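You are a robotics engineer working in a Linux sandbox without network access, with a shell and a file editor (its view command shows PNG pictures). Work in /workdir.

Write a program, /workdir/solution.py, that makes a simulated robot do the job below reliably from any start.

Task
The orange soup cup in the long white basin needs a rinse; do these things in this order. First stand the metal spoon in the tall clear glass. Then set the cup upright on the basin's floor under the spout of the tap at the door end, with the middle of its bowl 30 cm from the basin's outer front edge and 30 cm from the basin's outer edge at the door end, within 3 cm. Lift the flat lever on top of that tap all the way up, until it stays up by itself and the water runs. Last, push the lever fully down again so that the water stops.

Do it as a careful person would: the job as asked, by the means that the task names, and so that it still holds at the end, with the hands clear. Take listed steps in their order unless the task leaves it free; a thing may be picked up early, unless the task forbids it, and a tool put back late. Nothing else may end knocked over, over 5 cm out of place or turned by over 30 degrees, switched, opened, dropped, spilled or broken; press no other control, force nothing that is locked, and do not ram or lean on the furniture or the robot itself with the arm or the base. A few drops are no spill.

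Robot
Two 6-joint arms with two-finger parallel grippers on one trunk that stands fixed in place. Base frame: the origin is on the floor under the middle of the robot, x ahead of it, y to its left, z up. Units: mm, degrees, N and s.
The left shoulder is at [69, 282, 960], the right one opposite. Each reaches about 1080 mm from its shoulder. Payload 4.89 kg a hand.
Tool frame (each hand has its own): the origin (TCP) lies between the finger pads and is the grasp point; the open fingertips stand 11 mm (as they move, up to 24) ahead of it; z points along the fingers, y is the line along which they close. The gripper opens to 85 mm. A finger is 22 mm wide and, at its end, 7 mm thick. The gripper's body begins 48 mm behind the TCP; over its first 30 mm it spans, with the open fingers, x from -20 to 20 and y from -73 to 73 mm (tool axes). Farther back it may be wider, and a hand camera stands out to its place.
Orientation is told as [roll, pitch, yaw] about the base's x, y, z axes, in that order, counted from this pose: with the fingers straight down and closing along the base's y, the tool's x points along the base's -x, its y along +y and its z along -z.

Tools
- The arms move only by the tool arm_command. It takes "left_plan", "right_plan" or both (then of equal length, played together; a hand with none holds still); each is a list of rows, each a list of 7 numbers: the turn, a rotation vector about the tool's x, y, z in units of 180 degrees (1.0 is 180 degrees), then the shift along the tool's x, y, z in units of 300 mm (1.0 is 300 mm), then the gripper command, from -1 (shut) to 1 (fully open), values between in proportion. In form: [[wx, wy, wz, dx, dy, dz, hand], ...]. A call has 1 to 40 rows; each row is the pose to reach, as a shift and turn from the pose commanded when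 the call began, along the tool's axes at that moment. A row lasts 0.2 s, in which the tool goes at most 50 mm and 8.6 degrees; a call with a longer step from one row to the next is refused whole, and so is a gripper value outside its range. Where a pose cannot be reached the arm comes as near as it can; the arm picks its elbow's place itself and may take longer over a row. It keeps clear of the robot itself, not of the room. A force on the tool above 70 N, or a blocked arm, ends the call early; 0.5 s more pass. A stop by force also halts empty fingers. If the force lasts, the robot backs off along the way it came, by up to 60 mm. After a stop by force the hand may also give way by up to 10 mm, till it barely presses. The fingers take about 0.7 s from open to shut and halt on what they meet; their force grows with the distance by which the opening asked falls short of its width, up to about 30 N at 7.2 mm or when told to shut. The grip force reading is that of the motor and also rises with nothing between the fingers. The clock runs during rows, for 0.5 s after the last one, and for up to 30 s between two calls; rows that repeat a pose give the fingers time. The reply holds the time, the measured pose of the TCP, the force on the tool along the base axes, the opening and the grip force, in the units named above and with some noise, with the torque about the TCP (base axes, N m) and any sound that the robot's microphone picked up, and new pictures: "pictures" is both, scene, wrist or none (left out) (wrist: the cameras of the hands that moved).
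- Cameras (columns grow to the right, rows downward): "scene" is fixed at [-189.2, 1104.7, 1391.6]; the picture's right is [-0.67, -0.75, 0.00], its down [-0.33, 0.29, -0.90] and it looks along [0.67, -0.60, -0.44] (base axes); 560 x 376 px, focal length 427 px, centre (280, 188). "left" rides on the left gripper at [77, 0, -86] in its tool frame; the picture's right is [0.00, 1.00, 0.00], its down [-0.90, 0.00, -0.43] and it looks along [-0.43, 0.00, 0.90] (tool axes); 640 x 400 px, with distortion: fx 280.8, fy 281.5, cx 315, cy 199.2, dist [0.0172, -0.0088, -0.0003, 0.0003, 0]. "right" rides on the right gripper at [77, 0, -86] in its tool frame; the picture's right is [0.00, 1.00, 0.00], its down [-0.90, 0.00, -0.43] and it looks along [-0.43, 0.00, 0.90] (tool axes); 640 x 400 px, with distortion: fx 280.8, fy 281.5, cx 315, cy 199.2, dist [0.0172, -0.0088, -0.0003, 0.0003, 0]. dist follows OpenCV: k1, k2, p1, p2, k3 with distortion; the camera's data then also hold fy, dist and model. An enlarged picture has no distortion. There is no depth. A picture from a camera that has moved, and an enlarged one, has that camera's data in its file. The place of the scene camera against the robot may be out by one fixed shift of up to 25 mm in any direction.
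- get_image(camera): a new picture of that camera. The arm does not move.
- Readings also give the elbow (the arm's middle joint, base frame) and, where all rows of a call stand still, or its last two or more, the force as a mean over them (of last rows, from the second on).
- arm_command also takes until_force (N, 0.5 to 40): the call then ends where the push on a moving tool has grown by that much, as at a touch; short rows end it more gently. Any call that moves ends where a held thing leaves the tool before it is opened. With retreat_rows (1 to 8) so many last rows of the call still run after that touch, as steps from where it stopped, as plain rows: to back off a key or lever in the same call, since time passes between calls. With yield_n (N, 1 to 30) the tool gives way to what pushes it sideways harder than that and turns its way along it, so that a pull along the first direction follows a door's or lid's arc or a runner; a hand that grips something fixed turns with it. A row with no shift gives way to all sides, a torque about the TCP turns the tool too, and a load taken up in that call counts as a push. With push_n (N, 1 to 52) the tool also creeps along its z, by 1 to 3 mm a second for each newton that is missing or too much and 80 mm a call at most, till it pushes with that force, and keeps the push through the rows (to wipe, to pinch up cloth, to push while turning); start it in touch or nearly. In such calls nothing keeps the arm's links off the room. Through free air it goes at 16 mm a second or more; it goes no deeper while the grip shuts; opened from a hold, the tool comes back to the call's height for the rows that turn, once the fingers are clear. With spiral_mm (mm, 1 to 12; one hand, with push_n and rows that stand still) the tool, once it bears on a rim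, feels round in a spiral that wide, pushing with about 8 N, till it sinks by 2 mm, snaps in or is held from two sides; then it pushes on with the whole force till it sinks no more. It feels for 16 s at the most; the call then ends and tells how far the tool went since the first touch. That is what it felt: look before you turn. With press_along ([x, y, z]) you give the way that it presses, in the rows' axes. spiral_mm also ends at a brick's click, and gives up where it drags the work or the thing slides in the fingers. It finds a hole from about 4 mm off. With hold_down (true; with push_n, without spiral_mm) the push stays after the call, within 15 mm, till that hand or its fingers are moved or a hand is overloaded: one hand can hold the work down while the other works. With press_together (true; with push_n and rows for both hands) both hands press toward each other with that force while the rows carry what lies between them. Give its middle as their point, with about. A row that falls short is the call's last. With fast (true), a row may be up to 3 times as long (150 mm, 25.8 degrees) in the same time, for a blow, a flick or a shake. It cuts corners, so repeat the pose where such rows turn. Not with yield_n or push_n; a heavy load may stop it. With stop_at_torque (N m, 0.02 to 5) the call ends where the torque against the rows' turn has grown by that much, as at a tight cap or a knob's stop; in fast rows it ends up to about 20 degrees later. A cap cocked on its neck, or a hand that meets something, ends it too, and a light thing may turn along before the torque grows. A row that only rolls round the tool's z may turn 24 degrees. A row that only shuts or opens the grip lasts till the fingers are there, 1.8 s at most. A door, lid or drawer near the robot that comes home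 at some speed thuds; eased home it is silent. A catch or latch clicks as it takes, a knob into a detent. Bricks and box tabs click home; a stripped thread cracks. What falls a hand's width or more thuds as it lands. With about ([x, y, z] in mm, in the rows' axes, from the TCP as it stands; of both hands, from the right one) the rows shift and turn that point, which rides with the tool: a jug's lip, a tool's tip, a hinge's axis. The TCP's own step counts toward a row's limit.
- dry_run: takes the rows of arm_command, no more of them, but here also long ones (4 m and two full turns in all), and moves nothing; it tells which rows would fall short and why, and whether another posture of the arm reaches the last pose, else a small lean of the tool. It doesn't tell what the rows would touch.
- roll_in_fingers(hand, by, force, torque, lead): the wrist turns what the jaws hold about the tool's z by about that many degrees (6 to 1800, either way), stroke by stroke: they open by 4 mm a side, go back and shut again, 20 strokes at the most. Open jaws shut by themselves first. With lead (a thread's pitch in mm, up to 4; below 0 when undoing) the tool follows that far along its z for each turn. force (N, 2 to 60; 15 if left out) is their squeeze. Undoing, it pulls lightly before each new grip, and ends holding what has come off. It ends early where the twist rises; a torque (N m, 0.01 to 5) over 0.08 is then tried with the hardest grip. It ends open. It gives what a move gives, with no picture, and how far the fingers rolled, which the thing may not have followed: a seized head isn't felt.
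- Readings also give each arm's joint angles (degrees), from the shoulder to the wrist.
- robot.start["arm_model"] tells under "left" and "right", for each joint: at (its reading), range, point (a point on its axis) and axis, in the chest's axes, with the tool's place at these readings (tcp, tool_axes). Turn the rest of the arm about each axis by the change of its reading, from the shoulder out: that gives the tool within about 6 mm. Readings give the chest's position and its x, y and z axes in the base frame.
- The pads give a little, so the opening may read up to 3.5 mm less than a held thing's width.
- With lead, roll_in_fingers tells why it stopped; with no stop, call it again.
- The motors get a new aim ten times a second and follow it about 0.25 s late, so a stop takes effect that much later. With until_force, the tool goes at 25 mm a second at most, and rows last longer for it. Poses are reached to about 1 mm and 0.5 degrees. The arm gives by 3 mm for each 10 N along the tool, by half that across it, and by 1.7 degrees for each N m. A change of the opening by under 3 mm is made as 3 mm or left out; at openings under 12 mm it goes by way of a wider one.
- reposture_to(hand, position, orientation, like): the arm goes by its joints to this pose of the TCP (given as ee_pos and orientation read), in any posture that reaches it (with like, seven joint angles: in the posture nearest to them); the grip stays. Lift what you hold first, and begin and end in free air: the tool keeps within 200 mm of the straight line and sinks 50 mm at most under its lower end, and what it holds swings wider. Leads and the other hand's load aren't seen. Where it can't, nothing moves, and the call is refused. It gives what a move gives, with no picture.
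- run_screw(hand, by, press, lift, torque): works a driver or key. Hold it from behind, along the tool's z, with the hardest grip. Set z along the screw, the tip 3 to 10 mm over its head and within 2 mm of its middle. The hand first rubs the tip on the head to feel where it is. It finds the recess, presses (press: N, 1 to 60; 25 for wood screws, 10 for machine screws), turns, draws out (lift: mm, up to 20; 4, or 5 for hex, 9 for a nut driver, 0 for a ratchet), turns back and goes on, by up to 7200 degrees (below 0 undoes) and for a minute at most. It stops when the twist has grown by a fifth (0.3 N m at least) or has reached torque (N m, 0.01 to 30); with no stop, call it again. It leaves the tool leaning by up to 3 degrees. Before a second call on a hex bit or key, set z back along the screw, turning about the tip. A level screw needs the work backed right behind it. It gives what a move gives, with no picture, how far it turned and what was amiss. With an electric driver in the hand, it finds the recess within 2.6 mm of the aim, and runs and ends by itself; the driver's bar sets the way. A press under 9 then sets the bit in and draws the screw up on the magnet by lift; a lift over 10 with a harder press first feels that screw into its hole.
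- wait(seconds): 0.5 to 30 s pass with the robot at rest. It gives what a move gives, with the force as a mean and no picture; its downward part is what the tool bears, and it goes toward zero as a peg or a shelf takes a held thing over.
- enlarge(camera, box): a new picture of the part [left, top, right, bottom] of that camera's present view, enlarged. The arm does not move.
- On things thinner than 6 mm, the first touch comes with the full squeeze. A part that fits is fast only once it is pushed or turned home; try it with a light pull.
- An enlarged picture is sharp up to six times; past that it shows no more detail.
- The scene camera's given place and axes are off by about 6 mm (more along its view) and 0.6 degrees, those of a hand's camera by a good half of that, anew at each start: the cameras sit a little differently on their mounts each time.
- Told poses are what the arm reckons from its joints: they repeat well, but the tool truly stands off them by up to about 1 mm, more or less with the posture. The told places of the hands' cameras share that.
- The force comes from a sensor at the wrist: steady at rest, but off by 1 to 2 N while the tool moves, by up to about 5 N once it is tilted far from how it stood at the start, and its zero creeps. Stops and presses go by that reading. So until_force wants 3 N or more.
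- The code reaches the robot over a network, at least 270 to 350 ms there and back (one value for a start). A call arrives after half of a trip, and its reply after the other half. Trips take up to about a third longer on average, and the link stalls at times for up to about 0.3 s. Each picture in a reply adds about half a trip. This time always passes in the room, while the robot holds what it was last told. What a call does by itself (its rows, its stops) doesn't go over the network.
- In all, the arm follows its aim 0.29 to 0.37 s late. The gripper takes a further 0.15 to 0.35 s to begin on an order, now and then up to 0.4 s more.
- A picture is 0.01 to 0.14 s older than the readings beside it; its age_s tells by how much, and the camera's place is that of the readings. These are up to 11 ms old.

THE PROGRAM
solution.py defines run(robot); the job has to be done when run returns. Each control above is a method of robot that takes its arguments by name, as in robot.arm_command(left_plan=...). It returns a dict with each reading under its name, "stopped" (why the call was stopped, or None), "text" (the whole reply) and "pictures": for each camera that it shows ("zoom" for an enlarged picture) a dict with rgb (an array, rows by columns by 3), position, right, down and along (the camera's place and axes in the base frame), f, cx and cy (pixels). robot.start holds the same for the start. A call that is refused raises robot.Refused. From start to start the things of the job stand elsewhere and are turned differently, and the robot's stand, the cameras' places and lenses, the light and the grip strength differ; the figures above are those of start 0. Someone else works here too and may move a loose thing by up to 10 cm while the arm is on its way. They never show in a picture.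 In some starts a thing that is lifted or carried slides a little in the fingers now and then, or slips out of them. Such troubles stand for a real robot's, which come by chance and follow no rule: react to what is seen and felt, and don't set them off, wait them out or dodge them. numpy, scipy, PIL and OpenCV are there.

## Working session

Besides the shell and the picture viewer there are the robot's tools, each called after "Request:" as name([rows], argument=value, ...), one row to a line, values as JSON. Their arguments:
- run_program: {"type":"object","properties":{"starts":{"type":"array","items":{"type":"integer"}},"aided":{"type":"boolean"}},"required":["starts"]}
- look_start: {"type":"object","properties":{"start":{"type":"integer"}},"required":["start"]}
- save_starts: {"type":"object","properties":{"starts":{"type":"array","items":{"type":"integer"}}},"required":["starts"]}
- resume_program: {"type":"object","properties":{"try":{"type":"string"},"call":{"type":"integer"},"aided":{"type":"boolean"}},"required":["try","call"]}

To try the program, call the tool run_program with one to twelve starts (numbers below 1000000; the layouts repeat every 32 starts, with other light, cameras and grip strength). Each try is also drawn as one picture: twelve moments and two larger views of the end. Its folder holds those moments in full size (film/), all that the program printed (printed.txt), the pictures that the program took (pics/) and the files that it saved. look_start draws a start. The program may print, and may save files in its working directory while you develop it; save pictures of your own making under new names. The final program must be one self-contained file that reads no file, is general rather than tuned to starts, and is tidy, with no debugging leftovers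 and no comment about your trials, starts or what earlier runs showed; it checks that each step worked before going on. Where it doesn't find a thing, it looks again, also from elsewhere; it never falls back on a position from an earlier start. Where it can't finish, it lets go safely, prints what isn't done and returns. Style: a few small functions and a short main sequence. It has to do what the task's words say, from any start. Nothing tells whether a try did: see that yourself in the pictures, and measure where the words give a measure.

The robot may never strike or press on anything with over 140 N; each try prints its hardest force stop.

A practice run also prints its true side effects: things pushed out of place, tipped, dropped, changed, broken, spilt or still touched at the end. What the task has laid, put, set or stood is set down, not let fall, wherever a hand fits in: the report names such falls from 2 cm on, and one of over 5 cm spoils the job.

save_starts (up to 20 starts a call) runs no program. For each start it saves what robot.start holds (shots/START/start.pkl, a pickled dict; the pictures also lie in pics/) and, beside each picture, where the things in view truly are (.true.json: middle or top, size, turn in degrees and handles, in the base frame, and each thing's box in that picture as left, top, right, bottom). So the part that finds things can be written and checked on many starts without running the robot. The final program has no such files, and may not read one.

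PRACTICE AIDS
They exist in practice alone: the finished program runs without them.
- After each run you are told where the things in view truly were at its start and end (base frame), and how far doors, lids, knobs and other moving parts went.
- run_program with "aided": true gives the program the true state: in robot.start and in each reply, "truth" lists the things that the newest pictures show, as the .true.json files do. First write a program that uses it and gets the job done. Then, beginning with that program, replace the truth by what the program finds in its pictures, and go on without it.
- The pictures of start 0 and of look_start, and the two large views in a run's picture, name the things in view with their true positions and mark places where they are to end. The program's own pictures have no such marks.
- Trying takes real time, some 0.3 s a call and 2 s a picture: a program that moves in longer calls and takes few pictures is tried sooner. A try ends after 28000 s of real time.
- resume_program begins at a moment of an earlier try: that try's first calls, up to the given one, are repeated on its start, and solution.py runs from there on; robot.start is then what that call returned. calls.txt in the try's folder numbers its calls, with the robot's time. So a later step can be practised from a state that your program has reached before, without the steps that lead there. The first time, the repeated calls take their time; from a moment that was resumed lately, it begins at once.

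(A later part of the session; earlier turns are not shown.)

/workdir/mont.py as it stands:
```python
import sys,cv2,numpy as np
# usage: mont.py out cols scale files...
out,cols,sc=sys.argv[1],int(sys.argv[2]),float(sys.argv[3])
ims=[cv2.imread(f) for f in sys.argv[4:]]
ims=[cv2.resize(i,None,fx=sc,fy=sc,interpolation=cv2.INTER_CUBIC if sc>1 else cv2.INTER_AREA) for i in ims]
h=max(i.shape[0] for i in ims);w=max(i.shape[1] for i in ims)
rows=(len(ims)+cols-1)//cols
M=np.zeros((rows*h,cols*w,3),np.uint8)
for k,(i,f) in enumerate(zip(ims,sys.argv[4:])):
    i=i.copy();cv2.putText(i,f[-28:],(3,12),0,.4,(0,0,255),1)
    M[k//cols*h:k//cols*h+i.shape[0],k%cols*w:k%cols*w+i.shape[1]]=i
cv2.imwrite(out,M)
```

```bash
cd /workdir; mkdir -p dev; cat > dev/lib0.py <<'E'
import numpy as np, cv2, pickle
from scipy.spatial.transform import Rotation as Rot
DOWN = np.diag([-1.0, 1.0, -1.0])
def tool(yaw, lean=0.0, roll=0.0):
    return Rot.from_euler('ZYZ',[yaw,-lean,roll],degrees=True).as_matrix() @ DOWN
class Arm:
    def __init__(s, robot, side):
        s.robot, s.side, s.grip = robot, side, 1.0
        s.read(robot.start)
    def read(s, r):
        s.r=r
        s.p=np.array(r[s.side+'_ee_pos'],float)
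        s.R=Rot.from_euler('xyz',r[s.side+'_orientation'],degrees=True).as_matrix()@DOWN
        s.f=np.array(r[s.side+'_wrist_force']); s.gap=r[s.side+'_finger_gap']
    def rows(s, poses, step=40, turn=8):
        out=[];p,R=s.p,s.R
        for q,Q in poses:
            q=np.array(q,float)
            w=Rot.from_matrix(R.T@Q).as_rotvec()
            n=int(max(1,np.ceil(np.linalg.norm(q-p)/step),np.ceil(np.degrees(np.linalg.norm(w))/turn)))
            for k in range(1,n+1):
                Rk=R@Rot.from_rotvec(w*k/n).as_matrix()
                out.append([*(Rot.from_matrix(s.R.T@Rk).as_rotvec()/np.pi),*(s.R.T@(p+(q-p)*k/n-s.p)/300),s.grip])
            p,R=q,Q
        return [[float(v) for v in r] for r in out]
    def move(s,*poses,step=40,turn=8,hold=0,**kw):
        rows=s.rows(poses,step,turn); rows+=rows[-1:]*hold
        r=s.robot.arm_command(**{s.side+'_plan':rows},**kw); s.read(r)
        print(s.side,'t',r['t'],'aim',np.round(poses[-1][0],1),'err',np.round(s.p-poses[-1][0],1),'rot',round(np.degrees(Rot.from_matrix(s.R.T@poses[-1][1]).magnitude()),2),'f',s.f,'gap',s.gap,'q',r[s.side+'_joint angles'],r['stopped'])
        return r
    def jaws(s,gap,**kw):
        s.grip=float(np.clip(gap/42.5-1,-1,1))
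        r=s.robot.arm_command(**{s.side+'_plan':[[0,0,0,0,0,0,s.grip]]},**kw); s.read(r)
        print('jaws',gap,s.gap,r[s.side+'_grip_force'],s.f)
        return r
def truth(r):
    return {t['name']:t for t in r['truth']} if not isinstance(r['truth'],dict) else {t['name']:t for t in r['truth']['things']}
E
cat > dev/e1.py <<'E'
def run(robot):
    print(type(robot.start['truth']))
    T=truth(robot.start)
    o=np.array(T['trough basin']['top'])-[460,450,697]
    R=Arm(robot,'right');L=Arm(robot,'left')
    L.move((o+[430,430,1150],tool(0)))
    r=R.move((o+[380,-100,1150],tool(0)),pictures='wrist'); print(r['text']); print(r.keys())
    R.move((o+[530,0,950],tool(0)),pictures='wrist')
    r=robot.enlarge(camera='right',box=[220,80,420,280]); print(r['text'],{k:(v if k!='rgb' else v.shape) for k,v in r['pictures']['zoom'].items()}, r.keys())
    R.move((o+[520,-60,1000],tool(10,38)),pictures='wrist')
    r=robot.enlarge(camera='right',box=[160,50,480,350]); print({k:(v if k!='rgb' else v.shape) for k,v in r['pictures']['zoom'].items()})
    R.move((o+[540,-120,1000],tool(35,38)),pictures='wrist')
    R.move((o+[560,-40,1080],tool(0,20)),pictures='wrist')
    R.move((o+[560,80,1060],tool(20,30)),pictures='wrist')
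    robot.enlarge(camera='right',box=[200,80,440,320])
    R.move((o+[560,-20,960],tool(55,55)),pictures='wrist')
    robot.enlarge(camera='right',box=[200,80,440,320])
    R.move((o+[480,0,1000],tool(0,0)))
    R.jaws(8)
    L.move((o+[450,260,1080],tool(-90,60)),pictures='wrist')
    R.move((o+[480,0,1000],tool(-90,0)))
    robot.get_image(camera='left')
E
cat dev/lib0.py dev/e1.py > solution.py
```

```text
(no output)
```

Request:
run_program(starts=[0], aided=true)

```text
start 0: the program ran to its end; ended at 33 s after 17 calls; force stops 0; side effects: none; picture: runs/004_start0/film.png
truly, at the start (base frame, mm): spoon middle [538.0, 1.0, 755.0], turned 71.0 degrees; tall glass middle [712.0, -76.0, 873.0], turned -122.0 degrees; soup cup middle [539.0, 9.0, 736.0], turned -108.0 degrees; trough basin top [460.0, 450.0, 697.0], turned -180.0 degrees; right basin tap lever middle [672.0, 128.0, 976.0], turned to -0.0 degrees (shut 0.0, open 28.0); wet wipes pack middle [673.0, 365.0, 1263.0], turned -90.0 degrees; toothbrush cup middle [672.0, -88.0, 1287.0], turned -172.0 degrees; mild shampoo pump middle [688.0, 364.0, 1019.0], slid to -0.0 (shut 0.0, open 14.0); cream tin middle [672.0, 45.0, 1237.0], turned 180.0 degrees; cream tin lid middle [672.0, 45.0, 1249.0], turned 180.0 degrees; door handle middle [574.0, -359.0, 1061.0], turned to -0.0 degrees (shut 0.0, open 35.0); hand soap pump middle [687.0, 497.0, 974.0], slid to -0.0 (shut 0.0, open 14.0); right basin tap temperature knob middle [690.0, 135.0, 951.0], turned to -22.0 degrees (shut -50.0, open 50.0); mild shampoo bottle middle [692.0, 362.0, 885.0], turned -88.0 degrees
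truly, at the end (base frame, mm): spoon middle [538.0, 1.0, 755.0], turned 71.0 degrees; tall glass middle [712.0, -76.0, 873.0], turned -122.0 degrees; soup cup middle [539.0, 9.0, 736.0], turned -108.0 degrees; trough basin top [460.0, 450.0, 697.0], turned -180.0 degrees; right basin tap lever middle [672.0, 128.0, 976.0], turned to -0.0 degrees (shut 0.0, open 28.0); right basin tap temperature knob middle [690.0, 135.0, 951.0], turned to -22.0 degrees (shut -50.0, open 50.0); mild shampoo pump middle [688.0, 364.0, 1019.0], slid to -0.0 (shut 0.0, open 14.0); wet wipes pack middle [673.0, 365.0, 1263.0], turned -90.0 degrees; mild shampoo bottle middle [692.0, 362.0, 885.0], turned -88.0 degrees; toothbrush cup middle [672.0, -88.0, 1287.0], turned -172.0 degrees; hand soap pump middle [687.0, 497.0, 974.0], slid to -0.0 (shut 0.0, open 14.0); door handle middle [574.0, -359.0, 1061.0], turned to -0.0 degrees (shut 0.0, open 35.0); hand soap bottle middle [692.0, 495.0, 862.0], turned -85.0 degrees
truly, parts that move: right basin tap lever turns from 0 (shut) to 28 (open) degrees: -0 at the start, -0 to -0 on the way, -0 at the end; mild shampoo pump slides from 0 (shut) to 14 (open) mm: -0 at the start, -0 to -0 on the way, -0 at the end; door handle turns from 0 (shut) to 35 (open) degrees: -0 at the start, -0 to -0 on the way, -0 at the end; hand soap pump slides from 0 (shut) to 14 (open) mm: -0 at the start, -0 to -0 on the way, -0 at the end; right basin tap temperature knob turns from -50 (shut) to 50 (open) degrees: -22 at the start, -22 to -22 on the way, -22 at the end; left basin tap lever turns from 0 (shut) to 28 (open) degrees: -0 at the start, -0 to -0 on the way, -0 at the end
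t axes: [[1.0, 0.0, 0.0], [0.0, 1.0, 0.0], [0.0, 0.0, 1.0]]
dict_keys(['stopped', 'text', 't', 'left_ee_pos', 'left_orientation', 'left_wrist_force', 'left_wrist_torque', 'left_finger_gap', 'left_grip_force', 'left_joint angles', 'left_elbow', 'right_ee_pos', 'right_orientation', 'right_wrist_force', 'right_wrist_torque', 'right_finger_gap', 'right_grip_force', 'right_joint angles', 'right_elbow', "right joints allow a turn about the tool's z of", 'chest position', 'chest axes', 'truth', 'pictures'])
right t 6.0 aim [530.   0. 950.] err [ 0.7  1.3 -0.1] rot 0.14 f [0.1 0.2 0. ] gap 85.3 q [29.6, 22.2, 0.0, 92.1, 114.2, 90.0, 29.6] None
1.99 times; it has an f, cx and cy of its own {'position': array([4.5340e+02, 3.0000e-01, 1.0356e+03]), 'right': array([0.002 , 1.    , 0.0013]), 'down': array([ 0.9028, -0.0024,  0.4301]), 'along': array([ 4.301e-01,  4.000e-04, -9.028e-01]), 'f': 559.8, 'cx': 310.1, 'cy': 236.2, 'age_s': 0.036, 'rgb': (397, 640, 3)} dict_keys(['stopped', 'text', '1.99 times; it has an f, cx and cy of its own', 'truth', 'pictures'])
right t 8.8 aim [ 520.  -60. 1000.] err [ 0.2 -0.4  0.7] rot 0.38 f [ 0.9  0.3 -0.8] gap 85.3 q [29.6, 7.4, 0.0, 122.3, 166.3, 101.6, 15.8] None
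{'position': array([ 408. ,  -81.8, 1020.5]), 'right': array([-0.1723,  0.985 ,  0.0064]), 'down': array([0.4386, 0.0709, 0.8958]), 'along': array([ 0.882 ,  0.1572, -0.4442]), 'f': 373.8, 'cx': 313.4, 'cy': 197.2, 'age_s': 0.041, 'rgb': (397, 640, 3)}
right t 11.5 aim [ 540. -120. 1000.] err [-0.3 -0.2 -0.2] rot 0.47 f [ 0.3  1.3 -1.1] gap 85.3 q [12.3, 1.9, 0.0, 128.4, 166.5, 76.5, -18.0] None
right t 13.7 aim [ 560.  -40. 1080.] err [-0.3  0.4 -0.5] rot 0.41 f [ 0.4  0.2 -0.7] gap 85.3 q [28.6, 10.2, 0.0, 94.7, 122.3, 99.2, 27.1] None
right t 15.7 aim [ 560.   80. 1060.] err [-0.2  0.  -0.8] rot 0.22 f [ 0.5  0.9 -1. ] gap 85.3 q [37.0, 18.1, 0.0, 93.4, 140.5, 98.6, 14.7] None
right t 18.8 aim [560. -20. 960.] err [-0.4 -0.5  1. ] rot 0.37 f [ 0.   2.3 -1.7] gap 85.3 q [14.4, 21.2, 0.0, 126.2, 194.8, 57.8, -26.5] None
right t 22.6 aim [ 480.    0. 1000.] err [0.8 0.1 0.3] rot 0.3 f [0.1 0.5 0.3] gap 85.3 q [32.0, 14.9, 0.0, 94.1, 108.8, 90.1, 32.1] None
jaws 8 8.8 0.1 [0.2 0.2 0.3]
left t 28.6 aim [ 450.  260. 1080.] err [ 0.1  0.2 -0.9] rot 0.19 f [1.  1.6 0.3] gap 85.3 q [-27.3, -11.5, 0.0, 118.5, 68.8, 39.6, -135.6] None
right t 32.3 aim [ 480.    0. 1000.] err [ 0.6  0.3 -0.1] rot 0.37 f [-0.3  0.3 -0.1] gap 8.8 q [31.8, 14.9, 0.0, 94.3, 109.0, 89.7, 121.7] None
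```

```bash
cd /workdir; ls runs/004_start0 runs/004_start0/pics runs/004_start0/film; head -30 runs/004_start0/printed.txt | cut -c1-200; cat runs/004_start0/calls.txt | cut -c1-150; python3 mont.py /tmp/m.png 3 1 $(ls runs/004_start0/pics/*.png | grep -v /000_)
```

```text
runs/004_start0:
calls.txt
film
film.png
pics
printed.txt
solution.py

runs/004_start0/film:
00_0s.png
01_6s.png
02_6s.png
03_11s.png
04_11s.png
05_19s.png
06_19s.png
07_25s.png
08_25s.png
09_32s.png
10_32s.png
11_33s.png

runs/004_start0/pics:
000_left.json
000_left.png
000_right.json
000_right.png
000_scene.json
000_scene.png
002_right.json
002_right.png
003_right.json
003_right.png
005_zoom.json
005_zoom.png
006_right.json
006_right.png
007_zoom.json
007_zoom.png
008_right.json
008_right.png
010_right.json
010_right.png
011_right.json
011_right.png
012_zoom.json
012_zoom.png
013_right.json
013_right.png
015_zoom.json
015_zoom.png
019_left.json
019_left.png
022_left.json
022_left.png
<class 'list'>
left t 1.7 aim [ 430.  430. 1150.] err [-0.4 -0.2  0.4] rot 0.22 f [ 1.7  1.1 -0.6] gap 85.3 q [-22.9, -20.1, 0.0, 105.2, 85.1, 89.8, -22.9] None
right t 3.4 aim [ 380. -100. 1150.] err [-0.5 -0.5  0.2] rot 0.14 f [ 0.1 -0.4  0. ] gap 85.3 q [27.8, -8.1, 0.0, 96.4, 88.2, 90.0, 27.8] None
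t: 3.4
left_ee_pos: [429.7, 429.7, 1150.4]
left_orientation: [0.0, 0.0, 0.0]
left_wrist_force: [2.0, 0.7, -0.7]
left_wrist_torque: [-0.07, 0.29, 0.0]
left_finger_gap: 85.3
left_grip_force: 0.1
left_joint angles: [-22.8, -20.1, 0.0, 105.2, 85.1, 90.0, -22.7]
left_elbow: [-71.9, 356.9, 1359.0]
right_ee_pos: [379.5, -100.5, 1150.2]
right_orientation: [-0.1, 0.1, 0.0]
right_wrist_force: [0.1, -0.4, 0.0]
right_wrist_torque: [0.06, 0.0, 0.0]
right_finger_gap: 85.3
right_grip_force: 0.1
right_joint angles: [27.8, -8.1, 0.0, 96.4, 88.2, 90.0, 27.8]
right_elbow: [4.2, -441.9, 1381.0]
right joints allow a turn about the tool's z of: [140.0, -200.0]
chest position: [-0.2, 0.1, 960.1]
chest axes: [[1.0, 0.0, 0.0], [0.0, 1.0, 0.0], [0.0, 0.0, 1.0]]
dict_keys(['stopped', 'text', 't', 'left_ee_pos', 'left_orientation', 'left_wrist_force', 'left_wrist_torque', 'left_finger_gap', 'left_grip_force', 'left_joint angles', 'left_elbow', 'right_ee_pos', 
right t 6.0 aim [530.   0. 950.] err [ 0.7  1.3 -0.1] rot 0.14 f [0.1 0.2 0. ] gap 85.3 q [29.6, 22.2, 0.0, 92.1, 114.2, 90.0, 29.6] None
1.99 times; it has an f, cx and cy of its own {'position': array([4.5340e+02, 3.0000e-01, 1.0356e+03]), 'right': array([0.002 , 1.    , 0.0013]), 'down': array([ 0.9028, -0.0024,  0.4301]), 'along': a
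right t 8.8 aim [ 520.  -60. 1000.] err [ 0.2 -0.4  0.7] rot 0.38 f [ 0.9  0.3 -0.8] gap 85.3 q [29.6, 7.4, 0.0, 122.3, 166.3, 101.6, 15.8] None
{'position': array([ 408. ,  -81.8, 1020.5]), 'right': array([-0.1723,  0.985 ,  0.0064]), 'down': array([0.4386, 0.0709, 0.8958]), 'along': array([ 0.882 ,  0.1572, -0.4442]), 'f': 373.8, 'cx': 313.4
right t 11.5 aim [ 540. -120. 1000.] err [-0.3 -0.2 -0.2] rot 0.47 f [ 0.3  1.3 -1.1] gap 85.3 q [12.3, 1.9, 0.0, 128.4, 166.5, 76.5, -18.0] None
right t 13.7 aim [ 560.  -40. 1080.] err [-0.3  0.4 -0.5] rot 0.41 f [ 0.4  0.2 -0.7] gap 85.3 q [28.6, 10.2, 0.0, 94.7, 122.3, 99.2, 27.1] None
1 1.7 s arm_command
2 3.4 s arm_command
3 6.0 s arm_command
4 6.6 s enlarge
5 8.8 s arm_command
6 9.4 s enlarge
7 11.5 s arm_command
8 13.7 s arm_command
9 15.7 s arm_command
10 16.4 s enlarge
11 18.8 s arm_command
12 19.3 s enlarge
13 22.6 s arm_command
14 24.8 s arm_command
15 28.6 s arm_command
16 32.3 s arm_command
17 32.6 s get_image
```

View /tmp/m.png

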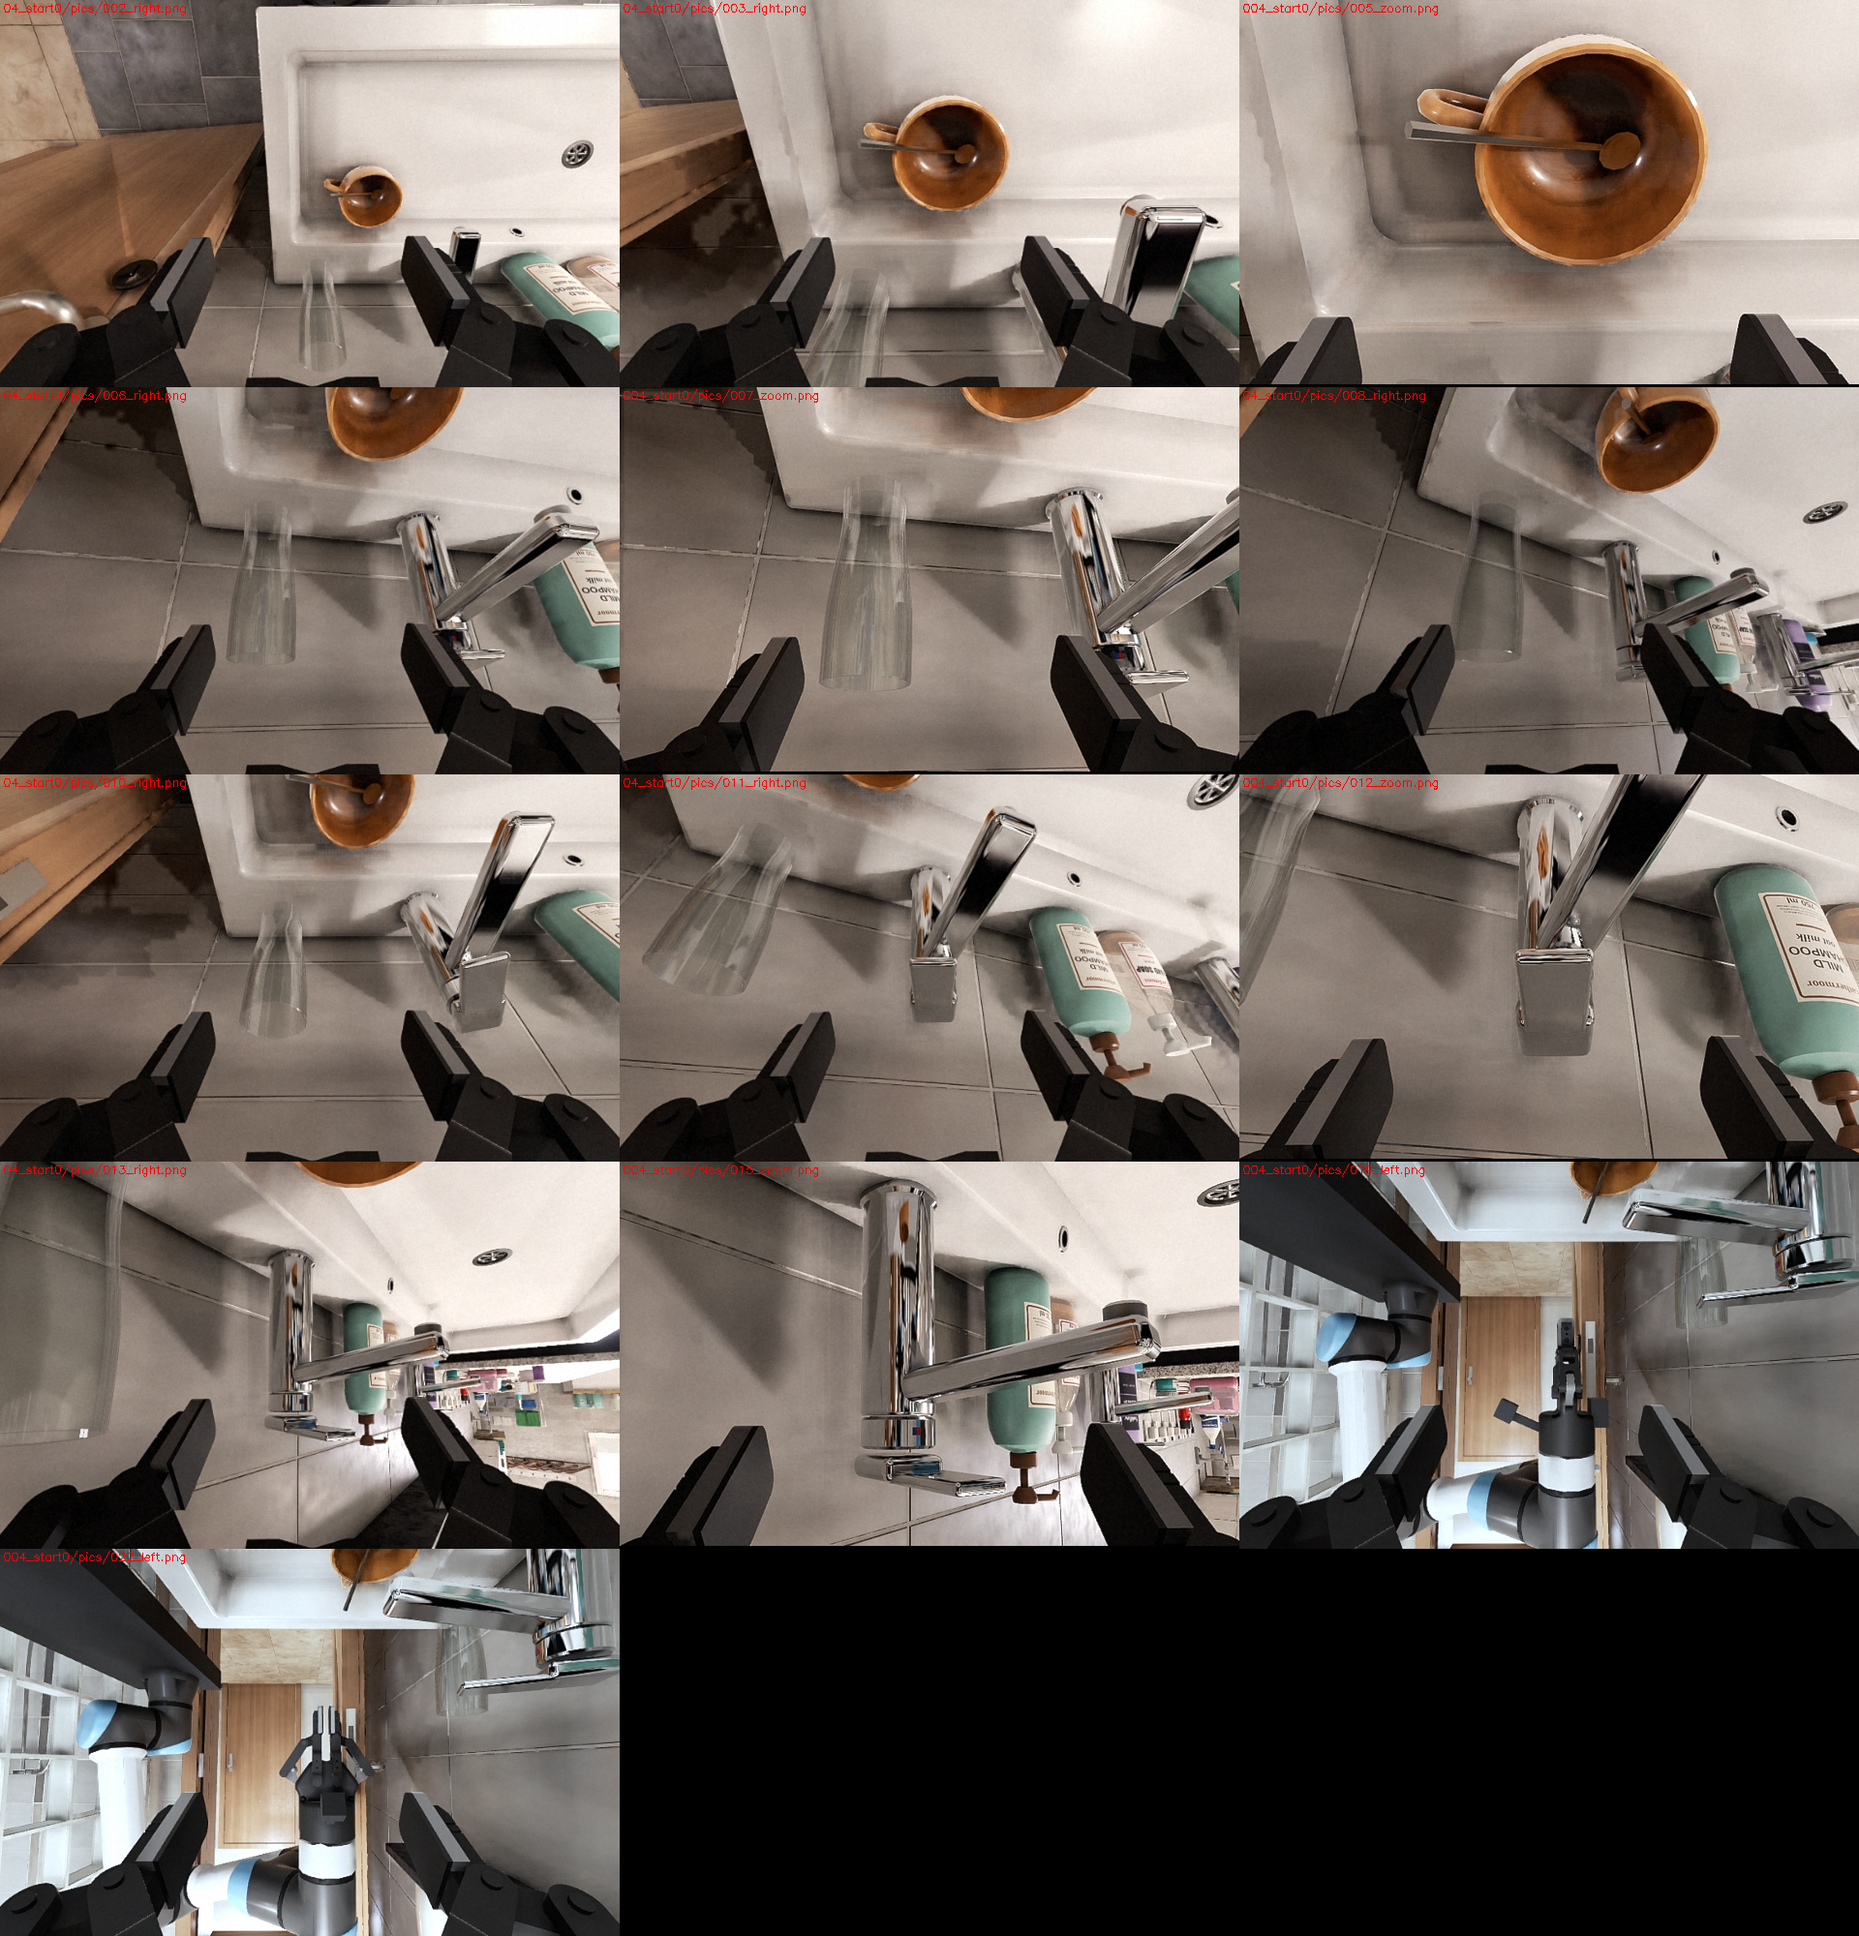

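```bash
cd /workdir; cat > dev/u.py <<'E'
import json,cv2,numpy as np,pickle,glob
def load(f):
    f=f[:-4] if f.endswith('.png') else f
    p=json.load(open(f+'.json'))
    p={k:(np.array(v) if isinstance(v,list) else v) for k,v in p.items()}
    p['rgb']=cv2.imread(f+'.png')[:,:,::-1].copy();return p
def proj(p,X):
    d=np.asarray(X,float)-p['position'];z=d@p['along'];x=d@p['right']/z;y=d@p['down']/z
    if 'dist' in p:
        k1,k2,p1,p2,k3=p['dist'];r=x*x+y*y;g=1+r*(k1+r*(k2+r*k3))
        x,y=x*g+2*p1*x*y+p2*(r+2*x*x),y*g+p1*(r+2*y*y)+2*p2*x*y
    return np.stack([p['cx']+p['f']*x,p['cy']+p.get('fy',p['f'])*y],-1)
def rect(p,O,A,B,ar,br,s=3,grid=10,gain=1):
    a=np.arange(ar[0],ar[1],1/s);b=np.arange(br[1],br[0],-1/s)
    X=np.array(O,float)+a[None,:,None]*np.array(A)+b[:,None,None]*np.array(B)
    uv=proj(p,X).astype(np.float32)-0.5
    im=cv2.remap(p['rgb'][:,:,::-1].copy(),uv[...,0],uv[...,1],cv2.INTER_CUBIC)
    if gain!=1: im=np.clip((im-im.mean())*gain+128,0,255).astype(np.uint8)
    if grid:
        ov=im.copy()
        for v in range(int(np.ceil(ar[0]/grid))*grid,int(ar[1]),grid):
            x=int((v-ar[0])*s);cv2.line(ov,(x,0),(x,9999),(0,255,255),1)
        for v in range(int(np.ceil(br[0]/grid))*grid,int(br[1]),grid):
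            y=int((br[1]-v)*s);cv2.line(ov,(0,y),(9999,y),(0,255,255),1)
        im=cv2.addWeighted(im,.8,ov,.2,0)
        for v in range(int(np.ceil(ar[0]/grid/2))*grid*2,int(ar[1]),2*grid): cv2.putText(im,str(v),(int((v-ar[0])*s),10),0,.35,(0,0,255),1)
        for v in range(int(np.ceil(br[0]/grid/2))*grid*2,int(br[1]),2*grid): cv2.putText(im,str(v),(0,int((br[1]-v)*s)),0,.35,(0,0,255),1)
    return im
def hcat(ims):
    h=max(i.shape[0] for i in ims)
    return np.hstack([np.pad(i,((0,h-i.shape[0]),(0,4),(0,0))) for i in ims])
def vcat(ims):
    w=max(i.shape[1] for i in ims)
    return np.vstack([np.pad(i,((0,4),(0,w-i.shape[1]),(0,0))) for i in ims])
def tile(ims,c): return vcat([hcat(ims[i:i+c]) for i in range(0,len(ims),c)])
def ray(p,uv):
    uv=np.asarray(uv,float).reshape(-1,1,2)
    K=np.array([[p['f'],0,p['cx']],[0,p.get('fy',p['f']),p['cy']],[0,0,1]])
    n=cv2.undistortPoints(uv,K,p.get('dist',np.zeros(5))).reshape(-1,2)
    d=n[:,:1]*p['right']+n[:,1:]*p['down']+p['along'];return d/np.linalg.norm(d,axis=1,keepdims=True)
def tri(obs):
    A=np.zeros((3,3));b=np.zeros(3)
    for p,uv in obs:
        d=ray(p,uv)[0];M=np.eye(3)-np.outer(d,d);A+=M;b+=M@p['position']
    X=np.linalg.solve(A,b);return X.round(1),[np.round(proj(p,X)-uv,1) for p,uv in obs]
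E
cat > /tmp/a.py <<'E'
import sys;sys.path.insert(0,'dev')
from u import *
D='runs/004_start0/pics/'
a=rect(load(D+'019_left'),[480,0,1000],[1,0,0],[0,0,1],(-120,100),(-40,300),2.5)
b=rect(load(D+'022_left'),[480,0,1000],[1,0,0],[0,0,1],(-80,80),(-40,130),5)
c=rect(load(D+'007_zoom'),[712,-76,0],[0,1,0],[0,0,1],(-60,60),(750,990),3.5,gain=2.5)
cv2.imwrite('/tmp/m.png',hcat([a,b,c]))
import collections
for s in range(32):
    p=load(f'shots/{s}/pics/000_right');q=load(f'shots/{s}/pics/000_scene')
    d=pickle.load(open(f'shots/{s}/start.pkl','rb'))
    print(s,p['f'],p.get('fy'),p['cx'],p['cy'],p.get('dist'),p.get('model'),(p['position']-d['right_ee_pos']).round(),p['along'].round(2),q['position'].round())
E
python3 /tmp/a.py | head -14
```

```text
0 280.8 281.5 315.0 199.2 [ 0.0172 -0.0088 -0.0003  0.0003  0.    ] radial [-77.  -1.  86.] [ 0.43  0.   -0.9 ] [-189. 1105. 1392.]
1 280.8 281.5 315.0 199.2 [ 0.0172 -0.0088 -0.0003  0.0003  0.    ] radial [-76.   0.  86.] [ 0.43  0.   -0.9 ] [-228. 1123. 1409.]
2 280.8 281.5 315.0 199.2 [ 0.0172 -0.0088 -0.0003  0.0003  0.    ] radial [-77.   1.  86.] [ 0.43  0.   -0.9 ] [-278. 1096. 1382.]
3 280.8 281.5 315.0 199.2 [ 0.0172 -0.0088 -0.0003  0.0003  0.    ] radial [-78.   0.  86.] [ 0.43 -0.   -0.9 ] [  32. -580. 1328.]
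4 280.8 281.5 315.0 199.2 [ 0.0172 -0.0088 -0.0003  0.0003  0.    ] radial [-76.  -1.  86.] [ 0.43 -0.   -0.9 ] [ 140. 1404. 1367.]
5 280.8 281.5 315.0 199.2 [ 0.0172 -0.0088 -0.0003  0.0003  0.    ] radial [-78.  -0.  86.] [ 0.43 -0.   -0.9 ] [-324. 1034. 1388.]
6 280.8 281.5 315.0 199.2 [ 0.0172 -0.0088 -0.0003  0.0003  0.    ] radial [-76.   0.  86.] [ 0.43  0.   -0.9 ] [-146. 1306. 1197.]
7 280.8 281.5 315.0 199.2 [ 0.0172 -0.0088 -0.0003  0.0003  0.    ] radial [-77.  -1.  86.] [ 0.43 -0.   -0.9 ] [ 144. 1424. 1314.]
8 280.8 281.5 315.0 199.2 [ 0.0172 -0.0088 -0.0003  0.0003  0.    ] radial [-77.   1.  86.] [ 0.43 -0.   -0.9 ] [ 408. 1392. 1416.]
9 280.8 281.5 315.0 199.2 [ 0.0172 -0.0088 -0.0003  0.0003  0.    ] radial [-78.  -0.  86.] [ 0.43 -0.   -0.9 ] [ 309. -626. 1167.]
10 280.8 281.5 315.0 199.2 [ 0.0172 -0.0088 -0.0003  0.0003  0.    ] radial [-78.   0.  86.] [ 0.43  0.   -0.9 ] [-363. 1519. 1212.]
11 280.8 281.5 315.0 199.2 [ 0.0172 -0.0088 -0.0003  0.0003  0.    ] radial [-78.   0.  86.] [ 0.43  0.   -0.9 ] [ 268. -559. 1410.]
12 280.8 281.5 315.0 199.2 [ 0.0172 -0.0088 -0.0003  0.0003  0.    ] radial [-78.  -0.  86.] [ 0.43 -0.   -0.9 ] [-290. 1036. 1395.]
13 280.8 281.5 315.0 199.2 [ 0.0172 -0.0088 -0.0003  0.0003  0.    ] radial [-76.  -0.  86.] [ 0.43 -0.   -0.9 ] [ 217. -549. 1211.]
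```

View /tmp/m.png

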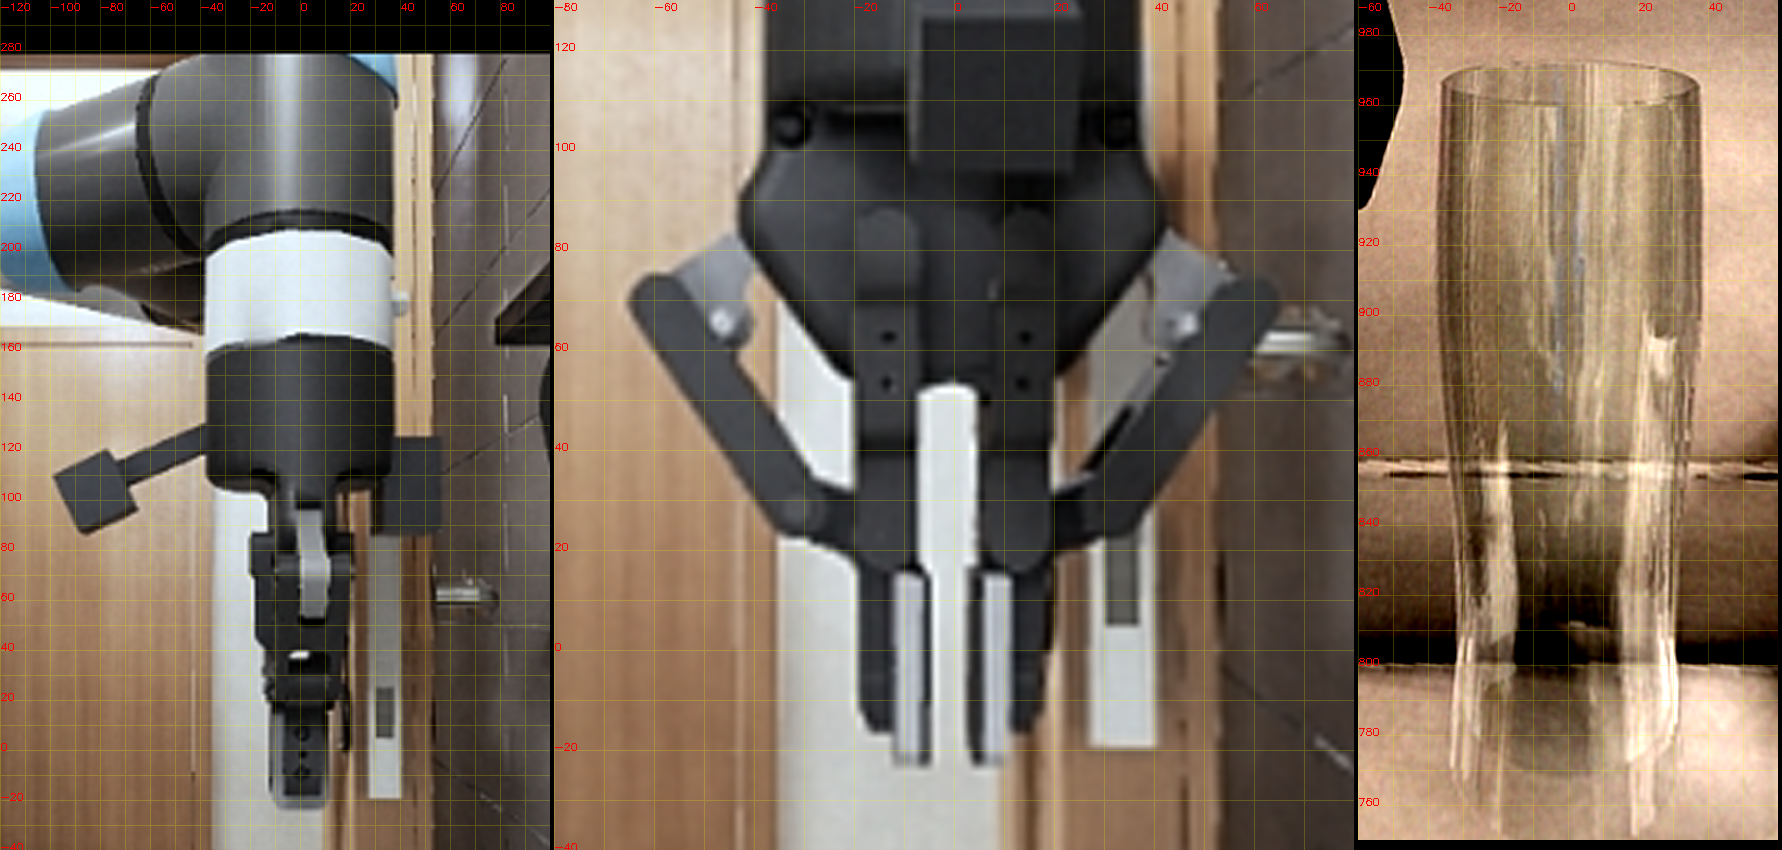

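```bash
cd /workdir; cat > /tmp/a.py <<'E'
import sys;sys.path.insert(0,'dev')
from u import *
D='runs/004_start0/pics/'
a=rect(load(D+'019_left'),[0,135,0],[1,0,0],[0,0,1],(500,750),(860,1010),3.5)
c,s=np.cos(np.radians(22)),np.sin(np.radians(22))
b=rect(load(D+'012_zoom'),[690,135,982],[c,s,0],[-s,c,0],(-110,50),(-50,50),4)
b2=rect(load(D+'010_right'),[690,135,982],[c,s,0],[-s,c,0],(-110,50),(-50,50),4)
c=rect(load(D+'005_zoom'),[0,0,772],[1,0,0],[0,1,0],(470,620),(-90,100),2.7)
cv2.imwrite('/tmp/m.png',tile([a,c,b,b2],2))
E
python3 /tmp/a.py
```

```text
(no output)
```

View /tmp/m.png

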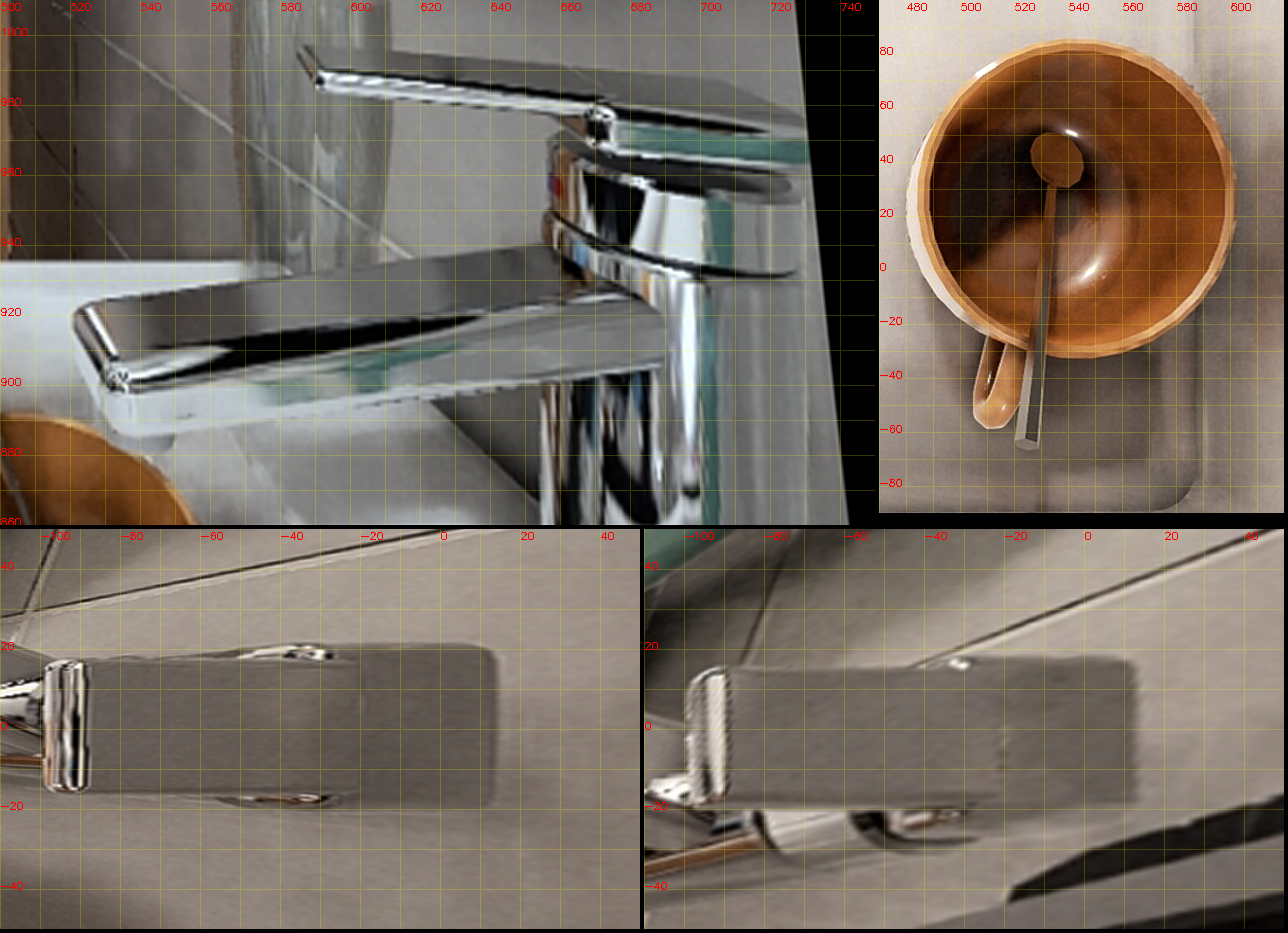

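```bash
cd /workdir; cat > dev/e2.py <<'E'
def show(r,*names):
    T=truth(r)
    for n in names:
        if n in T: print('   TRUE',n,{k:v for k,v in T[n].items() if k in('centre','yaw','tilt','foot_top_z','now','handles')})
def run(robot):
    T=truth(robot.start)
    o=np.array(T['trough basin']['top'])-[460,450,697]
    R=Arm(robot,'right');L=Arm(robot,'left')
    L.move((o+[430,430,1150],tool(0)))
    L.move((o+[440,400,1000],tool(-70,55)))
    r=R.move((o+[480,-40,1000],tool(-100)),pictures='wrist')
    T.update(truth(r))
    s=T['spoon'];t,ps=np.radians([s['tilt'],s['yaw']])
    d=np.array([np.cos(t)*np.cos(ps),np.cos(t)*np.sin(ps),-np.sin(t)])
    E=np.array(s['centre'])-79*d
    a=36
    Q=tool(s['yaw']+180,-(90-s['tilt']-a))
    tcp=E-Q@[-8,0,2]
    R.grip=30/42.5-1
    R.move((tcp-60*Q[:,2],Q),pictures='wrist')
    R.move((tcp,Q),step=15,pictures='wrist')
    r=R.jaws(0,pictures='wrist');show(r,'spoon','soup cup')
    r=R.move((tcp+[0,0,100],Q),step=20,pictures='wrist');show(r,'spoon','soup cup');print(r['text'])
    G=np.array(T['tall glass']['centre']);G[2]=968
    yaw=25
    Q=tool(yaw,a)
    u=np.array([np.cos(np.radians(yaw)),np.sin(np.radians(yaw)),0])
    r=R.move((G-150*u+[0,0,60],Q),pictures='wrist');show(r,'spoon','tall glass')
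    robot.get_image(camera='left')
    T.update(truth(r));G=np.array(T['tall glass']['centre']);G[2]=968
    r=R.move((G-100*u+[0,0,170],Q),(G-8*u+[0,0,170],Q),step=20,pictures='wrist');show(r,'spoon','tall glass')
    robot.get_image(camera='left')
    r=R.move((G-4*u+[0,0,20],Q),step=20,pictures='wrist');show(r,'spoon','tall glass')
    r=R.move((G+0*u+[0,0,-12],Q),step=5,until_force=3,pictures='wrist');show(r,'spoon','tall glass')
    robot.enlarge(camera='left',box=[240,120,440,280])
    r=R.jaws(13,pictures='wrist');show(r,'spoon','tall glass');print(r['text'][-300:])
    r=R.move((R.p+[0,0,50],Q),(G-150*u+[0,0,60],Q),step=20,pictures='wrist');show(r,'spoon','tall glass')
    # cup
    C=o+[539.5,26,772]
    Q=tool(90,25)
    tcp=C+[-56,0,0]-Q@[0,0,-2]
    R.grip=40/42.5-1
    R.move((o+[450,-60,950],tool(60,25)),(tcp-70*Q[:,2],Q),pictures='wrist')
    R.move((tcp,Q),step=15,pictures='wrist')
    r=R.jaws(0,pictures='wrist');show(r,'soup cup')
    r=R.move((tcp+[0,0,15],Q),step=5,hold=2,pictures='wrist');show(r,'soup cup');print(r['right_wrist_torque'])
    sh=o+[530,130,772]-C
    r=R.move((tcp+sh+[0,0,15],Q),step=15,hold=2,pictures='wrist');show(r,'soup cup')
    robot.get_image(camera='left')
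    r=R.move((tcp+sh+[0,0,-6],Q),step=3,until_force=4,pictures='wrist');show(r,'soup cup')
    r=R.jaws(30,pictures='wrist');show(r,'soup cup')
    r=R.move((R.p-90*Q[:,2],Q),step=20,pictures='wrist');show(r,'soup cup')
    # lever
    P=o+[701,139.4,967];u=-np.array([np.cos(np.radians(22)),np.sin(np.radians(22)),0]);Z=np.array([0,0,1.])
    def arc(th,rad,h):
        th=np.radians(th);return P+(rad*np.cos(th)-h*np.sin(th))*u+(rad*np.sin(th)+h*np.cos(th))*Z
    Q=tool(22,78);tip=Q@[-11,0,23.5]
    R.grip=-1
    R.move((o+[440,20,960],tool(60,30)),(arc(0,170,0)-tip,Q),pictures='wrist')
    R.move((arc(0,82,0)-tip,Q),step=15,pictures='wrist')
    for th in (-2,0,2,4,8,14,20,24,26,28,30,32):
        r=R.move((arc(th,82,8)-tip,Q),step=3,until_force=25,hold=2,pictures='wrist');show(r,'right basin tap lever','right basin tap temperature knob')
        if r['stopped'] or R.f[2]<-30: break
    robot.get_image(camera='left')
    r=R.move((R.p+30*u-8*Z,Q),(R.p+90*u,Q),step=15,pictures='wrist');show(r,'right basin tap lever');print(r['text'][-400:])
    r=R.move((o+[500,60,1000],tool(22,30)),pictures='both');show(r,'right basin tap lever');print(r['text'][-400:])
    robot.get_image(camera='left')
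    Q=tool(22,50);tip=Q@[11,0,23.5]
    R.move((arc(28,130,35)-tip,Q),(arc(28,82,30)-tip,Q))
    for th in (28,26,22,14,6,2,0,-2,-4):
        r=R.move((arc(th,82,15)-tip,Q),step=3,until_force=25,hold=2,pictures='wrist');show(r,'right basin tap lever','right basin tap temperature knob')
        if r['stopped'] or R.f[2]>30: break
    r=R.move((R.p+30*Z,Q),(o+[500,60,1000],tool(22,30)),pictures='both');show(r,'right basin tap lever','soup cup');print(r['text'][-400:])
E
cat dev/lib0.py dev/e2.py > solution.py
```

```text
(no output)
```

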